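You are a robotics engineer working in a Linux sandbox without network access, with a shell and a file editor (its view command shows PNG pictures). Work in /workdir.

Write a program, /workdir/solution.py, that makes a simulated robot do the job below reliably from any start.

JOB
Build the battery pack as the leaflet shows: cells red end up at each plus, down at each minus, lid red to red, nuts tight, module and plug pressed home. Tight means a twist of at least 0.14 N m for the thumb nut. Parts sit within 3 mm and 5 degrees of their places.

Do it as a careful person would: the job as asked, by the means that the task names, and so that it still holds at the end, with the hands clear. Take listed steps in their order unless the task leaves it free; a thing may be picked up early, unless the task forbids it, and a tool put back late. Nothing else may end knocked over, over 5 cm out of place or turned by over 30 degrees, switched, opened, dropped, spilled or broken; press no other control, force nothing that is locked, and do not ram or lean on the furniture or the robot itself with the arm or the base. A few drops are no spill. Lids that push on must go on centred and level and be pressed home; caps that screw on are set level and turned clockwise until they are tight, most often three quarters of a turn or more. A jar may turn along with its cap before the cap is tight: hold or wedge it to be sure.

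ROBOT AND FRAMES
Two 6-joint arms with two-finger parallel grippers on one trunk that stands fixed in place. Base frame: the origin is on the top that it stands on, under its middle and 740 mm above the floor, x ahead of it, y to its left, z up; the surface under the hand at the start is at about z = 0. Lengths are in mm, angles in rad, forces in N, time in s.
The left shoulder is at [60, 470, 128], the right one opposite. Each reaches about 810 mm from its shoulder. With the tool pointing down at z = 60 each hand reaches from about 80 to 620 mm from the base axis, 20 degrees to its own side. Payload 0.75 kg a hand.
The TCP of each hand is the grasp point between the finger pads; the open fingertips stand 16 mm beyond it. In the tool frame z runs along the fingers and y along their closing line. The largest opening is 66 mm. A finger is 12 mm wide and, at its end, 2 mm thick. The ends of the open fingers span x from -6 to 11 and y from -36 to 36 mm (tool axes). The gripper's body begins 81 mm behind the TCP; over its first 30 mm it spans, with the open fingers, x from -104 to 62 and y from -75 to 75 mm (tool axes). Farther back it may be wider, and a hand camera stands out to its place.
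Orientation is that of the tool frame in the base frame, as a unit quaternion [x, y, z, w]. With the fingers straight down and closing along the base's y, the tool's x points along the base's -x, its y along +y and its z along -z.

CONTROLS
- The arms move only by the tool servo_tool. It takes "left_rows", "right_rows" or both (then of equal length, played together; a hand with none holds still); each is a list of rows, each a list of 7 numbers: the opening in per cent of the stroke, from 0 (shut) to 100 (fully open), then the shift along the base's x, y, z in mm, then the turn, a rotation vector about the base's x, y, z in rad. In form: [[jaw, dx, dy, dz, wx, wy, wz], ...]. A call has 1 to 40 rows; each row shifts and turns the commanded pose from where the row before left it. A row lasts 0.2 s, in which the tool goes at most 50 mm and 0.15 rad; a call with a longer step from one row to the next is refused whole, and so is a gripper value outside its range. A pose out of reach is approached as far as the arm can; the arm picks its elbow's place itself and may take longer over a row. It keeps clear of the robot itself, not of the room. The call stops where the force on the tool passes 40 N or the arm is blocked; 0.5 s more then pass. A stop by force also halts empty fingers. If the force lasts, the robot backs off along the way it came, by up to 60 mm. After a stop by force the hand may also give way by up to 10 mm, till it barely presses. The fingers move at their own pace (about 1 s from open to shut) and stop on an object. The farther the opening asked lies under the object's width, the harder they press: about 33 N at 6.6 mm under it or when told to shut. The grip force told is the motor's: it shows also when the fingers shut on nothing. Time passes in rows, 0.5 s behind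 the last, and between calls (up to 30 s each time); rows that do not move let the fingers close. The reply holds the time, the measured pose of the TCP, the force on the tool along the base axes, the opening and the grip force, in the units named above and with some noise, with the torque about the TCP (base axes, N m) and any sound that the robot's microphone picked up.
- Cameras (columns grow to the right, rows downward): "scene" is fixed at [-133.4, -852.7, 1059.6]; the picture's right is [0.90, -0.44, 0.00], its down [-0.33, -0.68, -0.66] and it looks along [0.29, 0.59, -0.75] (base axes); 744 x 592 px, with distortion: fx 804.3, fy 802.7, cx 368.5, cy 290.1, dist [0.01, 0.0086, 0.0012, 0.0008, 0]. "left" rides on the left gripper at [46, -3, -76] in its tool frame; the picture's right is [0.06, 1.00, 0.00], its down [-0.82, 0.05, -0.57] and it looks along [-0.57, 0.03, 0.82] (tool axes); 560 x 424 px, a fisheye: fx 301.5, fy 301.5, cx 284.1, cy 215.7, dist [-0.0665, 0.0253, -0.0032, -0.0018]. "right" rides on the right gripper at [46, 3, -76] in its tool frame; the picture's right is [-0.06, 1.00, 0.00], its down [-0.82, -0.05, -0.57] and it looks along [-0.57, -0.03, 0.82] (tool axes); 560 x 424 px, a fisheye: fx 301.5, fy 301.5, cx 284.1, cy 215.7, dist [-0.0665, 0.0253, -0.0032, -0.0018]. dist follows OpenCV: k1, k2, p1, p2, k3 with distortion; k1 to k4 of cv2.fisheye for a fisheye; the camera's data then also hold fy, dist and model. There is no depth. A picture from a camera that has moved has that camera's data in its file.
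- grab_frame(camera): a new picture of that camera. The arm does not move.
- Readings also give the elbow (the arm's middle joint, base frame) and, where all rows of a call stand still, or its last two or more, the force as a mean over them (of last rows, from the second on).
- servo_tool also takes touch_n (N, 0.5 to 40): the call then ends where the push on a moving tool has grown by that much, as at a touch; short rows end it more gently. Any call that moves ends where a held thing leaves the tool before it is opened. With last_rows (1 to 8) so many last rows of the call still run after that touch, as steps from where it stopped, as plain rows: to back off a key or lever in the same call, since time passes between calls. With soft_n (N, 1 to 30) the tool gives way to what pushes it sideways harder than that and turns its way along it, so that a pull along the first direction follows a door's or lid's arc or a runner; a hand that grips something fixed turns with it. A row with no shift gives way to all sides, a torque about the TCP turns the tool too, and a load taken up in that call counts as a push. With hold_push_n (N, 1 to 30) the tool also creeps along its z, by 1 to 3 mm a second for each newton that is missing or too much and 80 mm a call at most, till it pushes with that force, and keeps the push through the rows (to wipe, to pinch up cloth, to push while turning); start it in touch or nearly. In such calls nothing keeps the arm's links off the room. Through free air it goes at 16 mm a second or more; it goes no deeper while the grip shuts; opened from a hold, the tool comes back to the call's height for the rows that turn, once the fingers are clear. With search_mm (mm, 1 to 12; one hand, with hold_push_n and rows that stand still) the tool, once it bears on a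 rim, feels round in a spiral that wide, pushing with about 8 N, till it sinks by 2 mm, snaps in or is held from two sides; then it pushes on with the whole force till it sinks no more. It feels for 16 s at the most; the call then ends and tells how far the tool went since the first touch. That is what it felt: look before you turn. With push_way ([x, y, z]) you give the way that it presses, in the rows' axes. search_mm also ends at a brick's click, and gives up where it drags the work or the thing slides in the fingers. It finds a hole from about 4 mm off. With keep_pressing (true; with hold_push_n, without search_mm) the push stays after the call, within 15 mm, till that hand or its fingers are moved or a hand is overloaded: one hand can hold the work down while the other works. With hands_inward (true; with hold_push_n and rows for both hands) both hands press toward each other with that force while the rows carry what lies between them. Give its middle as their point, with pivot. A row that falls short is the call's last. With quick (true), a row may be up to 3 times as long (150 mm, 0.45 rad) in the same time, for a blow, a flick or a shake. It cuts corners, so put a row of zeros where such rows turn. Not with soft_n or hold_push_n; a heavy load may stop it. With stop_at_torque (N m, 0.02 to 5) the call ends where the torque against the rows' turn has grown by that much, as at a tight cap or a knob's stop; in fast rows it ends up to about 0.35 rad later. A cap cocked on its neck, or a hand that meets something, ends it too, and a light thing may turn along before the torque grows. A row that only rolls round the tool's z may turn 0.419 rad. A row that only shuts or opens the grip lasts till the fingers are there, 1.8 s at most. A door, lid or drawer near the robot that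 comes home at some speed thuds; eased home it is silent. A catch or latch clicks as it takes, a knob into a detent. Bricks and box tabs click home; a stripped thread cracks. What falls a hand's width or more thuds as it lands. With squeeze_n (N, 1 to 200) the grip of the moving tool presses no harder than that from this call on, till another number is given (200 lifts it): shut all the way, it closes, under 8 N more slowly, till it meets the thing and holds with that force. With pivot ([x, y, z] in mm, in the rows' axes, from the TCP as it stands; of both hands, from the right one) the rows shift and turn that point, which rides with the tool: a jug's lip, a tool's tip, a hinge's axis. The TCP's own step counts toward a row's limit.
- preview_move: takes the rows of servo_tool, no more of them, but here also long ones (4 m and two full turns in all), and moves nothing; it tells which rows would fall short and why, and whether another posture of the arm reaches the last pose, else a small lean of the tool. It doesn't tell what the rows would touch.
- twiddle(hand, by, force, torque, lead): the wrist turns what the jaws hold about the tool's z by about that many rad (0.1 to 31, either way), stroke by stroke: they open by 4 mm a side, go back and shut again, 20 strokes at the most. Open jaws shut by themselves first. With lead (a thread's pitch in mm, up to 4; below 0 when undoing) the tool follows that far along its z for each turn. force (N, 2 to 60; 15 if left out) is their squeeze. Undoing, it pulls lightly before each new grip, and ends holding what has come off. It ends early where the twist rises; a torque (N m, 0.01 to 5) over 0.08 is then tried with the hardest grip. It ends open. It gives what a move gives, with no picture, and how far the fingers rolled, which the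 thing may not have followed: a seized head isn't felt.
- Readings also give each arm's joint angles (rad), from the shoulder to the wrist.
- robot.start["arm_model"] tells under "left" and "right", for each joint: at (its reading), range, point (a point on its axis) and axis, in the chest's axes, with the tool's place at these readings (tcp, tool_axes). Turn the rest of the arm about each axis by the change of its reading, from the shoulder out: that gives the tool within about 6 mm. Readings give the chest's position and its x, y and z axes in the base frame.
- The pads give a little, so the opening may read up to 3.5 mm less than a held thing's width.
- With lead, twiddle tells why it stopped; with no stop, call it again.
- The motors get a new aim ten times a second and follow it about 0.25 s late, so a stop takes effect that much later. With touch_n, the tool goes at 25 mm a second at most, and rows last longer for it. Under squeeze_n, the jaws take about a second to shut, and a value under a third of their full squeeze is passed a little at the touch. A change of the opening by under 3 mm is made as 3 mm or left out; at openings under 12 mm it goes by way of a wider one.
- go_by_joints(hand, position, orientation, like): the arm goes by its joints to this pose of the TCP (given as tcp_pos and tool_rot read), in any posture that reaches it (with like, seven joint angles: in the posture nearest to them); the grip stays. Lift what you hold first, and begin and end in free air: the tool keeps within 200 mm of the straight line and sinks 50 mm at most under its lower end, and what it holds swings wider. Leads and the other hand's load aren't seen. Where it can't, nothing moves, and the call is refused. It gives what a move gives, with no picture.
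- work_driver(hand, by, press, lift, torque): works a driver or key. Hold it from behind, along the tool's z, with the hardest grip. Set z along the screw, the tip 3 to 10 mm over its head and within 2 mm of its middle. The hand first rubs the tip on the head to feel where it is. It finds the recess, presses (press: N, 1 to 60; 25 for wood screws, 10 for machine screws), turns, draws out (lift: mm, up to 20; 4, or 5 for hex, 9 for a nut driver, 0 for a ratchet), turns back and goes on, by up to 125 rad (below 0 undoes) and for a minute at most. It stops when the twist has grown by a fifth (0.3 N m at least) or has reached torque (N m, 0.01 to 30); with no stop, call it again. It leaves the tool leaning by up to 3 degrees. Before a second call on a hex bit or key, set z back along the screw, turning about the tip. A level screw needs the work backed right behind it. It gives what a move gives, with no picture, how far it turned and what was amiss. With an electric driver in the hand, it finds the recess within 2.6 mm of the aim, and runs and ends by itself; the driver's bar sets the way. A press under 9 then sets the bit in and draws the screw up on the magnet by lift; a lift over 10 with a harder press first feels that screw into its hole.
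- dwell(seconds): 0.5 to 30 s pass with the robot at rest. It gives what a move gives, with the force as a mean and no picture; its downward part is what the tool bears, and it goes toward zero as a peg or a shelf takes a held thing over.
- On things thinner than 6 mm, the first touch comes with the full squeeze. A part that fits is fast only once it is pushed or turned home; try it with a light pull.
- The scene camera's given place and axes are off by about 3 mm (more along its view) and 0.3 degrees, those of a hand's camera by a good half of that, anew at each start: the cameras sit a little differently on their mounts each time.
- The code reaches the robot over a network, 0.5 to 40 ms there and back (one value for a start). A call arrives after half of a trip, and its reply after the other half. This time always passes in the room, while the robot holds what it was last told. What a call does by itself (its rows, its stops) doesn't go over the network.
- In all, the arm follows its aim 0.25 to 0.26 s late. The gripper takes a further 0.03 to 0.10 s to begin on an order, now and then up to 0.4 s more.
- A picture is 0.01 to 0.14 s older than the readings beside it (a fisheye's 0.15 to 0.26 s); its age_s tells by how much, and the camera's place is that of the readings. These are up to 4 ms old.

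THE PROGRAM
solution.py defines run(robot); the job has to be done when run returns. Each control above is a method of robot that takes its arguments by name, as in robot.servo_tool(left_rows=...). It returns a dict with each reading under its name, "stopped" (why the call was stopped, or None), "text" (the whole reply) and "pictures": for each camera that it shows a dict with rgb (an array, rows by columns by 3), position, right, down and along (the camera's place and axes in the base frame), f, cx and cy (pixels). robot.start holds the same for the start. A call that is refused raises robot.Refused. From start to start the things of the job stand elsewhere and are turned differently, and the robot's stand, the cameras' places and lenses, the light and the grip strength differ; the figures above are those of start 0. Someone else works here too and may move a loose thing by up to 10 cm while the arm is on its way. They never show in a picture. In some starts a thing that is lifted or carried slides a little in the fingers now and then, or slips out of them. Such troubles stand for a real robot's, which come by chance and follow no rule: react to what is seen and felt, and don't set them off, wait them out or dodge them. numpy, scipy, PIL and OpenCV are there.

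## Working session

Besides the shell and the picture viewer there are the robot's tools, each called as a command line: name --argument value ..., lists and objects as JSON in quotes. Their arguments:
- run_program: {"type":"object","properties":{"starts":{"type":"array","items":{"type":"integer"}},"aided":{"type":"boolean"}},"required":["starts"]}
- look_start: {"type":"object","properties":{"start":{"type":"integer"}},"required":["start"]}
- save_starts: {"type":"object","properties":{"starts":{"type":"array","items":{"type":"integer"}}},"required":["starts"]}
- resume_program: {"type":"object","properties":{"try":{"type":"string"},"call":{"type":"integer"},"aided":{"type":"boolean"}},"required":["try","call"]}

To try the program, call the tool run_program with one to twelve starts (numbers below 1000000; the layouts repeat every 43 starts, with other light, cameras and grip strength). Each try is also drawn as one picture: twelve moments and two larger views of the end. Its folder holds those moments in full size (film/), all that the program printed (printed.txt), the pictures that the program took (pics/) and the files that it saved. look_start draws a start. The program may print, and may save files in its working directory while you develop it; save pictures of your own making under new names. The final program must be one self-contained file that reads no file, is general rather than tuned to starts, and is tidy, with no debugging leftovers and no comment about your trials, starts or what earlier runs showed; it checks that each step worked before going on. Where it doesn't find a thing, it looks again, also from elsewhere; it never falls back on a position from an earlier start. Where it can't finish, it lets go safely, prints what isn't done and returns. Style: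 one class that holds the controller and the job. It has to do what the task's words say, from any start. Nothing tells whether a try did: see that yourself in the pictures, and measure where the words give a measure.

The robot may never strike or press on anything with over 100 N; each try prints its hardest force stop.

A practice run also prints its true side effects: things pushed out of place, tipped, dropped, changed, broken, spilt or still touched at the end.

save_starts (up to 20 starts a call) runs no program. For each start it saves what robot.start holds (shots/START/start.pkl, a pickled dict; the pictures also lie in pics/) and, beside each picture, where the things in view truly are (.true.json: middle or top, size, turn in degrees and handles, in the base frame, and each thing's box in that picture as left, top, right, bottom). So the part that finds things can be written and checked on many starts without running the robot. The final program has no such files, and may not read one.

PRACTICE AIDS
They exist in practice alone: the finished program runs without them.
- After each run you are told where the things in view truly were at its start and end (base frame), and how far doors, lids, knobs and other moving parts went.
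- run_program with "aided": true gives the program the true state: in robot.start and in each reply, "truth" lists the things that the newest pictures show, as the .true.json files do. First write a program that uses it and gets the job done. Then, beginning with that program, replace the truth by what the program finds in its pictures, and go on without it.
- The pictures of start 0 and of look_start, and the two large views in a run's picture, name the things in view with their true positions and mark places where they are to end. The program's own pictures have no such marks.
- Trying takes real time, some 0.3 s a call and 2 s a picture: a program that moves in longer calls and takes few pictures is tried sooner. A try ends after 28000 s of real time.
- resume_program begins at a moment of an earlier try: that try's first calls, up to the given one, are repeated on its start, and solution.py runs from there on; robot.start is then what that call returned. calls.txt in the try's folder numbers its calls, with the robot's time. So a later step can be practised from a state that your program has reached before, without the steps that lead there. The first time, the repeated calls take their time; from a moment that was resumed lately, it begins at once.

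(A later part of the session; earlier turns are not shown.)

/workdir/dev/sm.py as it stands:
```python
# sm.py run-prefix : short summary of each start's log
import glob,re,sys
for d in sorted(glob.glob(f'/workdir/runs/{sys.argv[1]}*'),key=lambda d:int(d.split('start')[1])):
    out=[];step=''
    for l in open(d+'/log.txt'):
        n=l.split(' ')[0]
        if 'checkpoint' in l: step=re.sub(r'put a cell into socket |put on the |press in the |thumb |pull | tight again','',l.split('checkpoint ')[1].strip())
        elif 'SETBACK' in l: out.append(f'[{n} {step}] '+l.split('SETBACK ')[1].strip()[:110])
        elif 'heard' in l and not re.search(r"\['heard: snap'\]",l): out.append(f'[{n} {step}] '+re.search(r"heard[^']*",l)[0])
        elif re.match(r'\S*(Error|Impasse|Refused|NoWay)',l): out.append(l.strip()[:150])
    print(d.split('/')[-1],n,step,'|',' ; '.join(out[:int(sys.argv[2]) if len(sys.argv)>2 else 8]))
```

run_program --starts '[142,143,144,145,146,147,148,149,150,151,152,153]'

```text
start 142: the program ran to its end; ended at 1225 s after 621 calls; force stops 0; side effects: none; picture: runs/055_start142/film.png
truly, at the start (base frame, mm): 
truly, at the end (base frame, mm): cell cradle middle [198.0, 48.0, 45.0], turned -97.0 degrees; teal cell middle [199.0, 58.0, 42.0], turned 143.0 degrees; teal cell middle [191.0, -7.0, 42.0], turned -107.0 degrees; teal cell middle [194.0, 15.0, 42.0], turned 48.0 degrees; teal cell middle [197.0, 37.0, 42.0], turned 52.0 degrees; teal cell middle [205.0, 102.0, 42.0], turned -32.0 degrees; teal cell middle [202.0, 80.0, 42.0], turned 95.0 degrees; yellow cell spacer middle [198.0, 48.0, 69.0], turned 83.0 degrees; contact lid middle [198.0, 49.0, 84.0], turned -97.0 degrees; thumb nut middle [188.0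, -30.0, 93.0], turned -177.0 degrees; thumb nut middle [208.0, 126.0, 93.0], turned 142.0 degrees; blue protection module middle [200.0, 71.0, 95.0], turned -97.0 degrees; orange link plug middle [194.0, 13.0, 102.0], turned -97.0 degrees; cell stand middle [215.0, 242.0, 10.0], turned -115.0 degrees
0 setbacks; real 861 s

start 143: the program ran to its end; ended at 1496 s after 776 calls; force stops 0; side effects: none; picture: runs/055_start143/film.png
truly, at the start (base frame, mm): cell cradle middle [213.0, 6.0, 45.0], turned -95.0 degrees; teal cell middle [199.0, 216.0, 38.0], turned -56.0 degrees; teal cell middle [144.0, 225.0, 38.0], turned -6.0 degrees; teal cell middle [187.0, 162.0, 38.0], turned 44.0 degrees; teal cell middle [166.0, 194.0, 38.0], turned 94.0 degrees; teal cell middle [358.0, 306.0, 9.0], turned 0.0 degrees; teal cell middle [220.0, 184.0, 38.0], turned -166.0 degrees; yellow cell spacer middle [116.0, -52.0, 6.0], turned -79.0 degrees; contact lid middle [176.0, -225.0, 10.0], turned 168.0 degrees; thumb nut middle [347.0, -74.0, 8.0], turned 1.0 degrees; thumb nut middle [319.0, -200.0, 8.0], turned -43.0 degrees; blue protection module middle [131.0, 320.0, 9.0], turned -141.0 degrees; orange link plug middle [396.0, -280.0, 6.0], turned 128.0 degrees; battery pack leaflet middle [548.0, 55.0, 133.0], turned -94.0 degrees; cell stand middle [182.0, 205.0, 10.0], turned -56.0 degrees
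truly, at the end (base frame, mm): cell cradle middle [214.0, 5.0, 45.0], turned -96.0 degrees; teal cell middle [215.0, 16.0, 42.0], turned 144.0 degrees; teal cell middle [217.0, 38.0, 42.0], turned -45.0 degrees; teal cell middle [220.0, 60.0, 42.0], turned 50.0 degrees; teal cell middle [209.0, -49.0, 42.0], turned 69.0 degrees; teal cell middle [211.0, -28.0, 42.0], turned 27.0 degrees; teal cell middle [213.0, -6.0, 42.0], turned 139.0 degrees; yellow cell spacer middle [214.0, 6.0, 69.0], turned -96.0 degrees; contact lid middle [214.0, 6.0, 84.0], turned -96.0 degrees; thumb nut middle [206.0, -73.0, 93.0], turned -32.0 degrees; thumb nut middle [222.0, 84.0, 93.0], turned -76.0 degrees; blue protection module middle [216.0, 28.0, 95.0], turned -96.0 degrees; orange link plug middle [210.0, -30.0, 102.0], turned 84.0 degrees; cell stand middle [182.0, 204.0, 10.0], turned -56.0 degrees
1 setbacks; real 1056 s

start 144: the program ran to its end; ended at 1261 s after 606 calls; force stops 0; side effects: none; picture: runs/055_start144/film.png
truly, at the start (base frame, mm): cell cradle middle [152.0, 105.0, 45.0], turned 84.0 degrees; teal cell middle [318.0, 250.0, 38.0], turned -81.0 degrees; teal cell middle [273.0, 281.0, 38.0], turned -31.0 degrees; teal cell middle [284.0, 206.0, 38.0], turned 19.0 degrees; teal cell middle [279.0, 244.0, 38.0], turned 69.0 degrees; teal cell middle [258.0, 438.0, 9.0], turned 167.0 degrees; teal cell middle [324.0, 212.0, 38.0], turned 169.0 degrees; yellow cell spacer middle [306.0, -202.0, 6.0], turned -107.0 degrees; contact lid middle [222.0, -146.0, 10.0], turned -98.0 degrees; thumb nut middle [319.0, 112.0, 8.0], turned 4.0 degrees; thumb nut middle [236.0, 39.0, 8.0], turned 105.0 degrees; blue protection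 module middle [188.0, 389.0, 9.0], turned -89.0 degrees; orange link plug middle [295.0, -67.0, 6.0], turned -143.0 degrees; battery pack leaflet middle [488.0, 124.0, 133.0], turned -96.0 degrees; cell stand middle [298.0, 247.0, 10.0], turned -81.0 degrees
truly, at the end (base frame, mm): cell cradle middle [153.0, 106.0, 45.0], turned 84.0 degrees; teal cell middle [152.0, 95.0, 42.0], turned 129.0 degrees; teal cell middle [159.0, 161.0, 42.0], turned -90.0 degrees; teal cell middle [147.0, 51.0, 42.0], turned 50.0 degrees; teal cell middle [154.0, 116.0, 42.0], turned 54.0 degrees; teal cell middle [157.0, 139.0, 42.0], turned 152.0 degrees; teal cell middle [150.0, 73.0, 42.0], turned 121.0 degrees; yellow cell spacer middle [154.0, 106.0, 69.0], turned -96.0 degrees; contact lid middle [153.0, 106.0, 84.0], turned 84.0 degrees; thumb nut middle [145.0, 27.0, 93.0], turned -54.0 degrees; thumb nut middle [161.0, 184.0, 93.0], turned -8.0 degrees; blue protection module middle [151.0, 84.0, 95.0], turned 85.0 degrees; orange link plug middle [157.0, 141.0, 102.0], turned -96.0 degrees; cell stand middle [299.0, 247.0, 10.0], turned -81.0 degrees; battery pack leaflet middle [488.0, 124.0, 133.0], turned -96.0 degrees
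0 setbacks; real 888 s

start 145: the program ran to its end; ended at 1436 s after 764 calls; force stops 0; side effects: none; picture: runs/055_start145/film.png
truly, at the start (base frame, mm): cell cradle middle [239.0, 152.0, 45.0], turned -3.0 degrees; teal cell middle [351.0, 291.0, 38.0], turned -130.0 degrees; teal cell middle [345.0, 346.0, 38.0], turned -80.0 degrees; teal cell middle [177.0, 286.0, 9.0], turned 164.0 degrees; teal cell middle [320.0, 317.0, 38.0], turned 20.0 degrees; teal cell middle [376.0, 321.0, 38.0], turned 70.0 degrees; teal cell middle [327.0, 262.0, 38.0], turned 120.0 degrees; yellow cell spacer middle [185.0, -157.0, 6.0], turned -99.0 degrees; contact lid middle [270.0, 1.0, 10.0], turned -91.0 degrees; thumb nut middle [417.0, 133.0, 8.0], turned 79.0 degrees; thumb nut middle [385.0, -148.0, 8.0], turned -58.0 degrees; blue protection module middle [389.0, 439.0, 9.0], turned 117.0 degrees; orange link plug middle [331.0, -160.0, 6.0], turned -91.0 degrees; cell stand middle [336.0, 304.0, 10.0], turned -130.0 degrees; battery pack leaflet middle [549.0, 142.0, 133.0], turned -91.0 degrees
truly, at the end (base frame, mm): cell cradle middle [240.0, 154.0, 45.0], turned -6.0 degrees; teal cell middle [228.0, 155.0, 42.0], turned -150.0 degrees; teal cell middle [251.0, 153.0, 42.0], turned -136.0 degrees; teal cell middle [272.0, 151.0, 42.0], turned -17.0 degrees; teal cell middle [294.0, 148.0, 42.0], turned 54.0 degrees; teal cell middle [185.0, 159.0, 42.0], turned 54.0 degrees; teal cell middle [207.0, 157.0, 42.0], turned 169.0 degrees; yellow cell spacer middle [239.0, 154.0, 69.0], turned 174.0 degrees; contact lid middle [240.0, 154.0, 84.0], turned -5.0 degrees; thumb nut middle [161.0, 162.0, 93.0], turned 49.0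 degrees; thumb nut middle [318.0, 146.0, 93.0], turned -59.0 degrees; blue protection module middle [218.0, 155.0, 95.0], turned -5.0 degrees; orange link plug middle [276.0, 150.0, 102.0], turned 174.0 degrees; cell stand middle [336.0, 305.0, 10.0], turned -130.0 degrees; battery pack leaflet middle [549.0, 142.0, 133.0], turned -91.0 degrees
0 setbacks; real 1095 s

start 146: the program ran to its end; ended at 1260 s after 615 calls; force stops 0; side effects: none; picture: runs/055_start146/film.png
truly, at the start (base frame, mm): cell cradle middle [294.0, 89.0, 45.0], turned -90.0 degrees; teal cell middle [163.0, 245.0, 38.0], turned -89.0 degrees; teal cell middle [122.0, 282.0, 38.0], turned -39.0 degrees; teal cell middle [123.0, 206.0, 38.0], turned 11.0 degrees; teal cell middle [123.0, 244.0, 38.0], turned 61.0 degrees; teal cell middle [313.0, 348.0, 9.0], turned 99.0 degrees; teal cell middle [163.0, 207.0, 38.0], turned 161.0 degrees; yellow cell spacer middle [160.0, 43.0, 6.0], turned 130.0 degrees; contact lid middle [168.0, -142.0, 10.0], turned -101.0 degrees; thumb nut middle [309.0, -64.0, 8.0], turned -6.0 degrees; thumb nut middle [236.0, -98.0, 8.0], turned -136.0 degrees; blue protection module middle [231.0, 375.0, 9.0], turned -76.0 degrees; orange link plug middle [472.0, -105.0, 6.0], turned 154.0 degrees; battery pack leaflet middle [494.0, 174.0, 133.0], turned -89.0 degrees; cell stand middle [143.0, 244.0, 10.0], turned -89.0 degrees
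truly, at the end (base frame, mm): cell cradle middle [299.0, 83.0, 45.0], turned -96.0 degrees; teal cell middle [294.0, 28.0, 42.0], turned -61.0 degrees; teal cell middle [296.0, 50.0, 42.0], turned 175.0 degrees; yellow cell spacer middle [299.0, 83.0, 69.0], turned 84.0 degrees; contact lid middle [298.0, 82.0, 84.0], turned -96.0 degrees; thumb nut middle [291.0, 4.0, 93.0], turned -63.0 degrees; thumb nut middle [307.0, 162.0, 93.0], turned -110.0 degrees; blue protection module middle [301.0, 104.0, 95.0], turned -96.0 degrees; orange link plug middle [295.0, 47.0, 102.0], turned 85.0 degrees; cell stand middle [143.0, 244.0, 10.0], turned -89.0 degrees; battery pack leaflet middle [494.0, 174.0, 133.0], turned -89.0 degrees
0 setbacks; real 891 s

start 147: the program ran to its end; ended at 1254 s after 628 calls; force stops 0; side effects: none; picture: runs/055_start147/film.png
truly, at the start (base frame, mm): cell cradle middle [198.0, 76.0, 45.0], turned 134.0 degrees; teal cell middle [154.0, 286.0, 38.0], turned -85.0 degrees; teal cell middle [111.0, 321.0, 38.0], turned -35.0 degrees; teal cell middle [117.0, 245.0, 38.0], turned 15.0 degrees; teal cell middle [114.0, 283.0, 38.0], turned 65.0 degrees; teal cell middle [237.0, 301.0, 9.0], turned -138.0 degrees; teal cell middle [157.0, 248.0, 38.0], turned 165.0 degrees; yellow cell spacer middle [146.0, -144.0, 6.0], turned -117.0 degrees; contact lid middle [266.0, -138.0, 10.0], turned -89.0 degrees; thumb nut middle [326.0, -45.0, 8.0], turned -143.0 degrees; thumb nut middle [327.0, -155.0, 8.0], turned -19.0 degrees; blue protection module middle [257.0, 476.0, 9.0], turned 120.0 degrees; orange link plug middle [264.0, -282.0, 6.0], turned -105.0 degrees; battery pack leaflet middle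 [511.0, 70.0, 133.0], turned -86.0 degrees; cell stand middle [134.0, 284.0, 10.0], turned -85.0 degrees
truly, at the end (base frame, mm): cell cradle middle [198.0, 77.0, 45.0], turned 134.0 degrees; teal cell middle [206.0, 68.0, 42.0], turned 178.0 degrees; teal cell middle [161.0, 116.0, 42.0], turned -11.0 degrees; teal cell middle [236.0, 37.0, 42.0], turned 98.0 degrees; teal cell middle [191.0, 84.0, 42.0], turned 104.0 degrees; teal cell middle [175.0, 101.0, 42.0], turned 134.0 degrees; teal cell middle [221.0, 53.0, 42.0], turned -172.0 degrees; yellow cell spacer middle [198.0, 77.0, 69.0], turned 133.0 degrees; contact lid middle [199.0, 77.0, 84.0], turned 134.0 degrees; thumb nut middle [144.0, 134.0, 93.0], turned 7.0 degrees; thumb nut middle [253.0, 19.0, 93.0], turned -45.0 degrees; blue protection module middle [214.0, 62.0, 95.0], turned 134.0 degrees; orange link plug middle [174.0, 103.0, 102.0], turned 132.0 degrees; cell stand middle [134.0, 284.0, 10.0], turned -85.0 degrees
0 setbacks; real 891 s

start 148: the program ran to its end; ended at 1280 s after 642 calls; force stops 0; side effects: none; picture: runs/055_start148/film.png
truly, at the start (base frame, mm): cell cradle middle [169.0, 44.0, 45.0], turned 171.0 degrees; teal cell middle [178.0, 288.0, 38.0], turned -65.0 degrees; teal cell middle [126.0, 306.0, 38.0], turned -15.0 degrees; teal cell middle [158.0, 237.0, 38.0], turned 35.0 degrees; teal cell middle [142.0, 271.0, 38.0], turned 85.0 degrees; teal cell middle [322.0, 373.0, 9.0], turned 10.0 degrees; teal cell middle [194.0, 254.0, 38.0], turned -175.0 degrees; yellow cell spacer middle [149.0, -102.0, 6.0], turned 173.0 degrees; contact lid middle [315.0, -146.0, 10.0], turned -87.0 degrees; thumb nut middle [321.0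, 20.0, 8.0], turned 111.0 degrees; thumb nut middle [366.0, -38.0, 8.0], turned -106.0 degrees; blue protection module middle [207.0, 425.0, 9.0], turned 42.0 degrees; orange link plug middle [297.0, -270.0, 6.0], turned -158.0 degrees; battery pack leaflet middle [539.0, -4.0, 133.0], turned -93.0 degrees; cell stand middle [160.0, 280.0, 10.0], turned -65.0 degrees
truly, at the end (base frame, mm): cell cradle middle [169.0, 48.0, 45.0], turned 169.0 degrees; teal cell middle [201.0, 41.0, 42.0], turned 42.0 degrees; teal cell middle [223.0, 37.0, 42.0], turned 135.0 degrees; yellow cell spacer middle [169.0, 48.0, 69.0], turned 169.0 degrees; contact lid middle [169.0, 48.0, 84.0], turned 169.0 degrees; thumb nut middle [92.0, 63.0, 93.0], turned -9.0 degrees; thumb nut middle [246.0, 32.0, 93.0], turned -150.0 degrees; blue protection module middle [190.0, 44.0, 95.0], turned 170.0 degrees; orange link plug middle [134.0, 55.0, 102.0], turned 169.0 degrees; cell stand middle [160.0, 280.0, 10.0], turned -65.0 degrees
0 setbacks; real 905 s

start 149: the program ran to its end; ended at 1363 s after 667 calls; force stops 0; side effects: none; picture: runs/055_start149/film.png
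truly, at the start (base frame, mm): cell cradle middle [335.0, -77.0, 45.0], turned -95.0 degrees; teal cell middle [181.0, 151.0, 38.0], turned -54.0 degrees; teal cell middle [126.0, 158.0, 38.0], turned -4.0 degrees; teal cell middle [171.0, 97.0, 38.0], turned 46.0 degrees; teal cell middle [149.0, 128.0, 38.0], turned 96.0 degrees; teal cell middle [318.0, 165.0, 9.0], turned 0.0 degrees; teal cell middle [203.0, 121.0, 38.0], turned -164.0 degrees; yellow cell spacer middle [105.0, -166.0, 6.0], turned 32.0 degrees; contact lid middle [261.0, -382.0, 10.0], turned 118.0 degrees; thumb nut middle [259.0, -133.0, 8.0], turned 117.0 degrees; thumb nut middle [399.0, -322.0, 8.0], turned 116.0 degrees; blue protection module middle [236.0, 301.0, 9.0], turned -79.0 degrees; orange link plug middle [379.0, -391.0, 6.0], turned -121.0 degrees; battery pack leaflet middle [536.0, -10.0, 133.0], turned -82.0 degrees; cell stand middle [165.0, 140.0, 10.0], turned -54.0 degrees
truly, at the end (base frame, mm): cell cradle middle [340.0, -79.0, 45.0], turned -98.0 degrees; teal cell middle [342.0, -69.0, 42.0], turned -54.0 degrees; teal cell middle [345.0, -47.0, 42.0], turned -48.0 degrees; teal cell middle [348.0, -25.0, 42.0], turned 46.0 degrees; teal cell middle [339.0, -90.0, 42.0], turned 95.0 degrees; teal cell middle [335.0, -112.0, 42.0], turned -87.0 degrees; teal cell middle [332.0, -133.0, 42.0], turned -163.0 degrees; yellow cell spacer middle [340.0, -79.0, 69.0], turned 81.0 degrees; contact lid middle [340.0, -79.0, 84.0], turned -98.0 degrees; thumb nut middle [329.0, -158.0, 93.0], turned -61.0 degrees; thumb nut middle [352.0, -1.0, 93.0], turned -98.0 degrees; blue protection module middle [343.0, -57.0, 95.0], turned -99.0 degrees; orange link plug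 middle [335.0, -115.0, 102.0], turned 82.0 degrees; cell stand middle [165.0, 139.0, 10.0], turned -54.0 degrees
2 setbacks; real 943 s

start 150: the program ran to its end; ended at 1352 s after 666 calls; force stops 0; side effects: none; picture: runs/055_start150/film.png
truly, at the start (base frame, mm): cell cradle middle [299.0, 63.0, 45.0], turned 159.0 degrees; teal cell middle [207.0, 226.0, 38.0], turned -113.0 degrees; teal cell middle [185.0, 277.0, 38.0], turned -63.0 degrees; teal cell middle [155.0, 207.0, 38.0], turned -13.0 degrees; teal cell middle [170.0, 242.0, 38.0], turned 37.0 degrees; teal cell middle [310.0, 260.0, 9.0], turned -53.0 degrees; teal cell middle [192.0, 191.0, 38.0], turned 137.0 degrees; yellow cell spacer middle [95.0, 7.0, 6.0], turned -101.0 degrees; contact lid middle [185.0, -130.0, 10.0], turned -87.0 degrees; thumb nut middle [271.0, -171.0, 8.0], turned 92.0 degrees; thumb nut middle [369.0, -113.0, 8.0], turned -42.0 degrees; blue protection module middle [290.0, 374.0, 9.0], turned -18.0 degrees; orange link plug middle [440.0, -201.0, 6.0], turned -79.0 degrees; battery pack leaflet middle [537.0, 96.0, 133.0], turned -95.0 degrees; cell stand middle [188.0, 234.0, 10.0], turned -113.0 degrees
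truly, at the end (base frame, mm): cell cradle middle [299.0, 63.0, 45.0], turned 159.0 degrees; teal cell middle [351.0, 44.0, 42.0], turned -156.0 degrees; teal cell middle [248.0, 83.0, 42.0], turned -31.0 degrees; teal cell middle [309.0, 60.0, 42.0], turned 124.0 degrees; teal cell middle [289.0, 68.0, 42.0], turned 129.0 degrees; teal cell middle [268.0, 75.0, 42.0], turned 158.0 degrees; teal cell middle [330.0, 51.0, 42.0], turned -175.0 degrees; yellow cell spacer middle [299.0, 64.0, 69.0], turned 159.0 degrees; contact lid middle [299.0, 64.0, 84.0], turned 159.0 degrees; thumb nut middle [373.0, 35.0, 93.0], turned 99.0 degrees; thumb nut middle [225.0, 91.0, 93.0], turned -90.0 degrees; blue protection module middle [320.0, 56.0, 95.0], turned 159.0 degrees; orange link plug middle [266.0, 76.0, 102.0], turned 161.0 degrees; cell stand middle [188.0, 234.0, 10.0], turned -113.0 degrees
0 setbacks; real 936 s

start 151: the program ran to its end; ended at 1361 s after 677 calls; force stops 0; side effects: none; picture: runs/055_start151/film.png
truly, at the start (base frame, mm): cell cradle middle [164.0, 37.0, 45.0], turned -18.0 degrees; teal cell middle [272.0, 302.0, 38.0], turned -96.0 degrees; teal cell middle [236.0, 344.0, 38.0], turned -46.0 degrees; teal cell middle [228.0, 268.0, 38.0], turned 4.0 degrees; teal cell middle [232.0, 306.0, 38.0], turned 54.0 degrees; teal cell middle [276.0, 339.0, 38.0], turned 104.0 degrees; teal cell middle [268.0, 264.0, 38.0], turned 154.0 degrees; yellow cell spacer middle [83.0, -119.0, 6.0], turned -164.0 degrees; contact lid middle [280.0, -175.0, 10.0], turned -92.0 degrees; thumb nut middle [339.0, -107.0, 8.0], turned -144.0 degrees; thumb nut middle [381.0, -37.0, 8.0], turned 57.0 degrees; blue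 protection module middle [364.0, 445.0, 9.0], turned -85.0 degrees; orange link plug middle [394.0, -229.0, 6.0], turned 53.0 degrees; battery pack leaflet middle [534.0, 124.0, 133.0], turned -83.0 degrees; cell stand middle [252.0, 304.0, 10.0], turned -96.0 degrees
truly, at the end (base frame, mm): cell cradle middle [161.0, 32.0, 45.0], turned -17.0 degrees; teal cell middle [151.0, 35.0, 42.0], turned -167.0 degrees; teal cell middle [214.0, 16.0, 42.0], turned -28.0 degrees; teal cell middle [193.0, 22.0, 42.0], turned 129.0 degrees; teal cell middle [172.0, 28.0, 42.0], turned 133.0 degrees; teal cell middle [109.0, 47.0, 42.0], turned 47.0 degrees; teal cell middle [130.0, 41.0, 42.0], turned -172.0 degrees; yellow cell spacer middle [161.0, 31.0, 69.0], turned -17.0 degrees; contact lid middle [161.0, 32.0, 84.0], turned -16.0 degrees; thumb nut middle [86.0, 54.0, 93.0], turned -158.0 degrees; thumb nut middle [237.0, 9.0, 93.0], turned -165.0 degrees; blue protection module middle [139.0, 38.0, 95.0], turned -17.0 degrees; orange link plug middle [195.0, 21.0, 102.0], turned 164.0 degrees; cell stand middle [252.0, 304.0, 10.0], turned -96.0 degrees; battery pack leaflet middle [534.0, 124.0, 133.0], turned -83.0 degrees
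1 setbacks; real 967 s

start 152: the program ran to its end; ended at 1238 s after 625 calls; force stops 0; side effects: none; picture: runs/055_start152/film.png
truly, at the start (base frame, mm): cell cradle middle [247.0, 23.0, 45.0], turned 90.0 degrees; teal cell middle [280.0, 215.0, 38.0], turned -90.0 degrees; teal cell middle [240.0, 253.0, 38.0], turned -40.0 degrees; teal cell middle [94.0, 28.0, 9.0], turned -172.0 degrees; teal cell middle [240.0, 215.0, 38.0], turned 60.0 degrees; teal cell middle [350.0, 284.0, 9.0], turned -127.0 degrees; teal cell middle [280.0, 177.0, 38.0], turned 160.0 degrees; yellow cell spacer middle [154.0, -180.0, 6.0], turned -110.0 degrees; contact lid middle [328.0, -202.0, 10.0], turned -92.0 degrees; thumb nut middle [370.0, -46.0, 8.0], turned -43.0 degrees; thumb nut middle [384.0, -198.0, 8.0], turned -43.0 degrees; blue protection module middle [124.0, 256.0, 9.0], turned 168.0 degrees; orange link plug middle [425.0, -298.0, 6.0], turned 71.0 degrees; battery pack leaflet middle [523.0, 108.0, 133.0], turned -93.0 degrees; cell stand middle [260.0, 215.0, 10.0], turned -90.0 degrees
truly, at the end (base frame, mm): cell cradle middle [258.0, 16.0, 45.0], turned 82.0 degrees; teal cell middle [251.0, -39.0, 42.0], turned 127.0 degrees; teal cell middle [266.0, 70.0, 42.0], turned -93.0 degrees; teal cell middle [263.0, 48.0, 42.0], turned 174.0 degrees; teal cell middle [260.0, 26.0, 42.0], turned 51.0 degrees; teal cell middle [257.0, 4.0, 42.0], turned 35.0 degrees; teal cell middle [254.0, -17.0, 42.0], turned 108.0 degrees; yellow cell spacer middle [259.0, 15.0, 69.0], turned -98.0 degrees; contact lid middle [259.0, 16.0, 84.0], turned 82.0 degrees; thumb nut middle [269.0, 94.0, 93.0], turned -57.0 degrees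; thumb nut middle [247.0, -63.0, 93.0], turned -45.0 degrees; blue protection module middle [256.0, -5.0, 95.0], turned 82.0 degrees; orange link plug middle [264.0, 51.0, 102.0], turned 83.0 degrees; cell stand middle [260.0, 215.0, 10.0], turned -90.0 degrees; battery pack leaflet middle [523.0, 108.0, 133.0], turned -93.0 degrees
0 setbacks; real 857 s

start 153: the program ran to its end; ended at 1566 s after 778 calls; force stops 0; side effects: none; picture: runs/055_start153/film.png
truly, at the start (base frame, mm): cell cradle middle [289.0, -16.0, 45.0], turned -85.0 degrees; teal cell middle [347.0, 150.0, 9.0], turned 174.0 degrees; teal cell middle [234.0, 260.0, 38.0], turned -49.0 degrees; teal cell middle [222.0, 185.0, 38.0], turned 1.0 degrees; teal cell middle [228.0, 223.0, 38.0], turned 51.0 degrees; teal cell middle [325.0, 266.0, 9.0], turned 27.0 degrees; teal cell middle [261.0, 179.0, 38.0], turned 151.0 degrees; yellow cell spacer middle [138.0, -36.0, 6.0], turned -90.0 degrees; contact lid middle [267.0, -269.0, 10.0], turned -116.0 degrees; thumb nut middle [397.0, -179.0, 8.0], turned -127.0 degrees; thumb nut middle [353.0, -188.0, 8.0], turned -101.0 degrees; blue protection module middle [194.0, 389.0, 9.0], turned 37.0 degrees; orange link plug middle [362.0, -294.0, 6.0], turned 176.0 degrees; battery pack leaflet middle [516.0, 106.0, 133.0], turned -81.0 degrees; cell stand middle [248.0, 220.0, 10.0], turned -99.0 degrees
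truly, at the end (base frame, mm): cell cradle middle [290.0, -17.0, 45.0], turned -87.0 degrees; teal cell middle [289.0, -7.0, 42.0], turned -159.0 degrees; teal cell middle [292.0, -72.0, 42.0], turned -76.0 degrees; teal cell middle [287.0, 37.0, 42.0], turned 58.0 degrees; teal cell middle [290.0, -29.0, 42.0], turned 63.0 degrees; teal cell middle [291.0, -50.0, 42.0], turned -168.0 degrees; teal cell middle [288.0, 16.0, 42.0], turned 118.0 degrees; yellow cell spacer middle [289.0, -17.0, 69.0], turned -87.0 degrees; contact lid middle [289.0, -17.0, 84.0], turned -87.0 degrees; thumb nut middle [294.0, -96.0, 93.0], turned 159.0 degrees; thumb nut middle [285.0, 61.0, 93.0], turned -46.0 degrees; blue protection module middle [288.0, 5.0, 95.0], turned -87.0 degrees; orange link plug middle [291.0, -54.0, 102.0], turned 94.0 degrees; cell stand middle [247.0, 220.0, 10.0], turned -99.0 degrees; battery pack leaflet middle [516.0, 106.0, 133.0], turned -81.0 degrees
1 setbacks; real 1036 s
```

```bash
cd /workdir/dev; python sm.py 055
```

```text
055_start142 620 end | 
055_start143 775 end | [157 5] the cell doesn't go into its place
055_start144 605 end | 
055_start145 763 end | 
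055_start146 614 end | 
055_start147 627 end | 
055_start148 641 end | 
055_start149 665 end | [214 6] out of the right arm's reach ; [422 set on nut 2] the nut is not where it was
055_start150 665 end | 
055_start151 676 end | [404 set on nut 2] the nut is not where it was
055_start152 624 end | 
055_start153 776 end | [393 set on nut 1] the nut is not where it was
```

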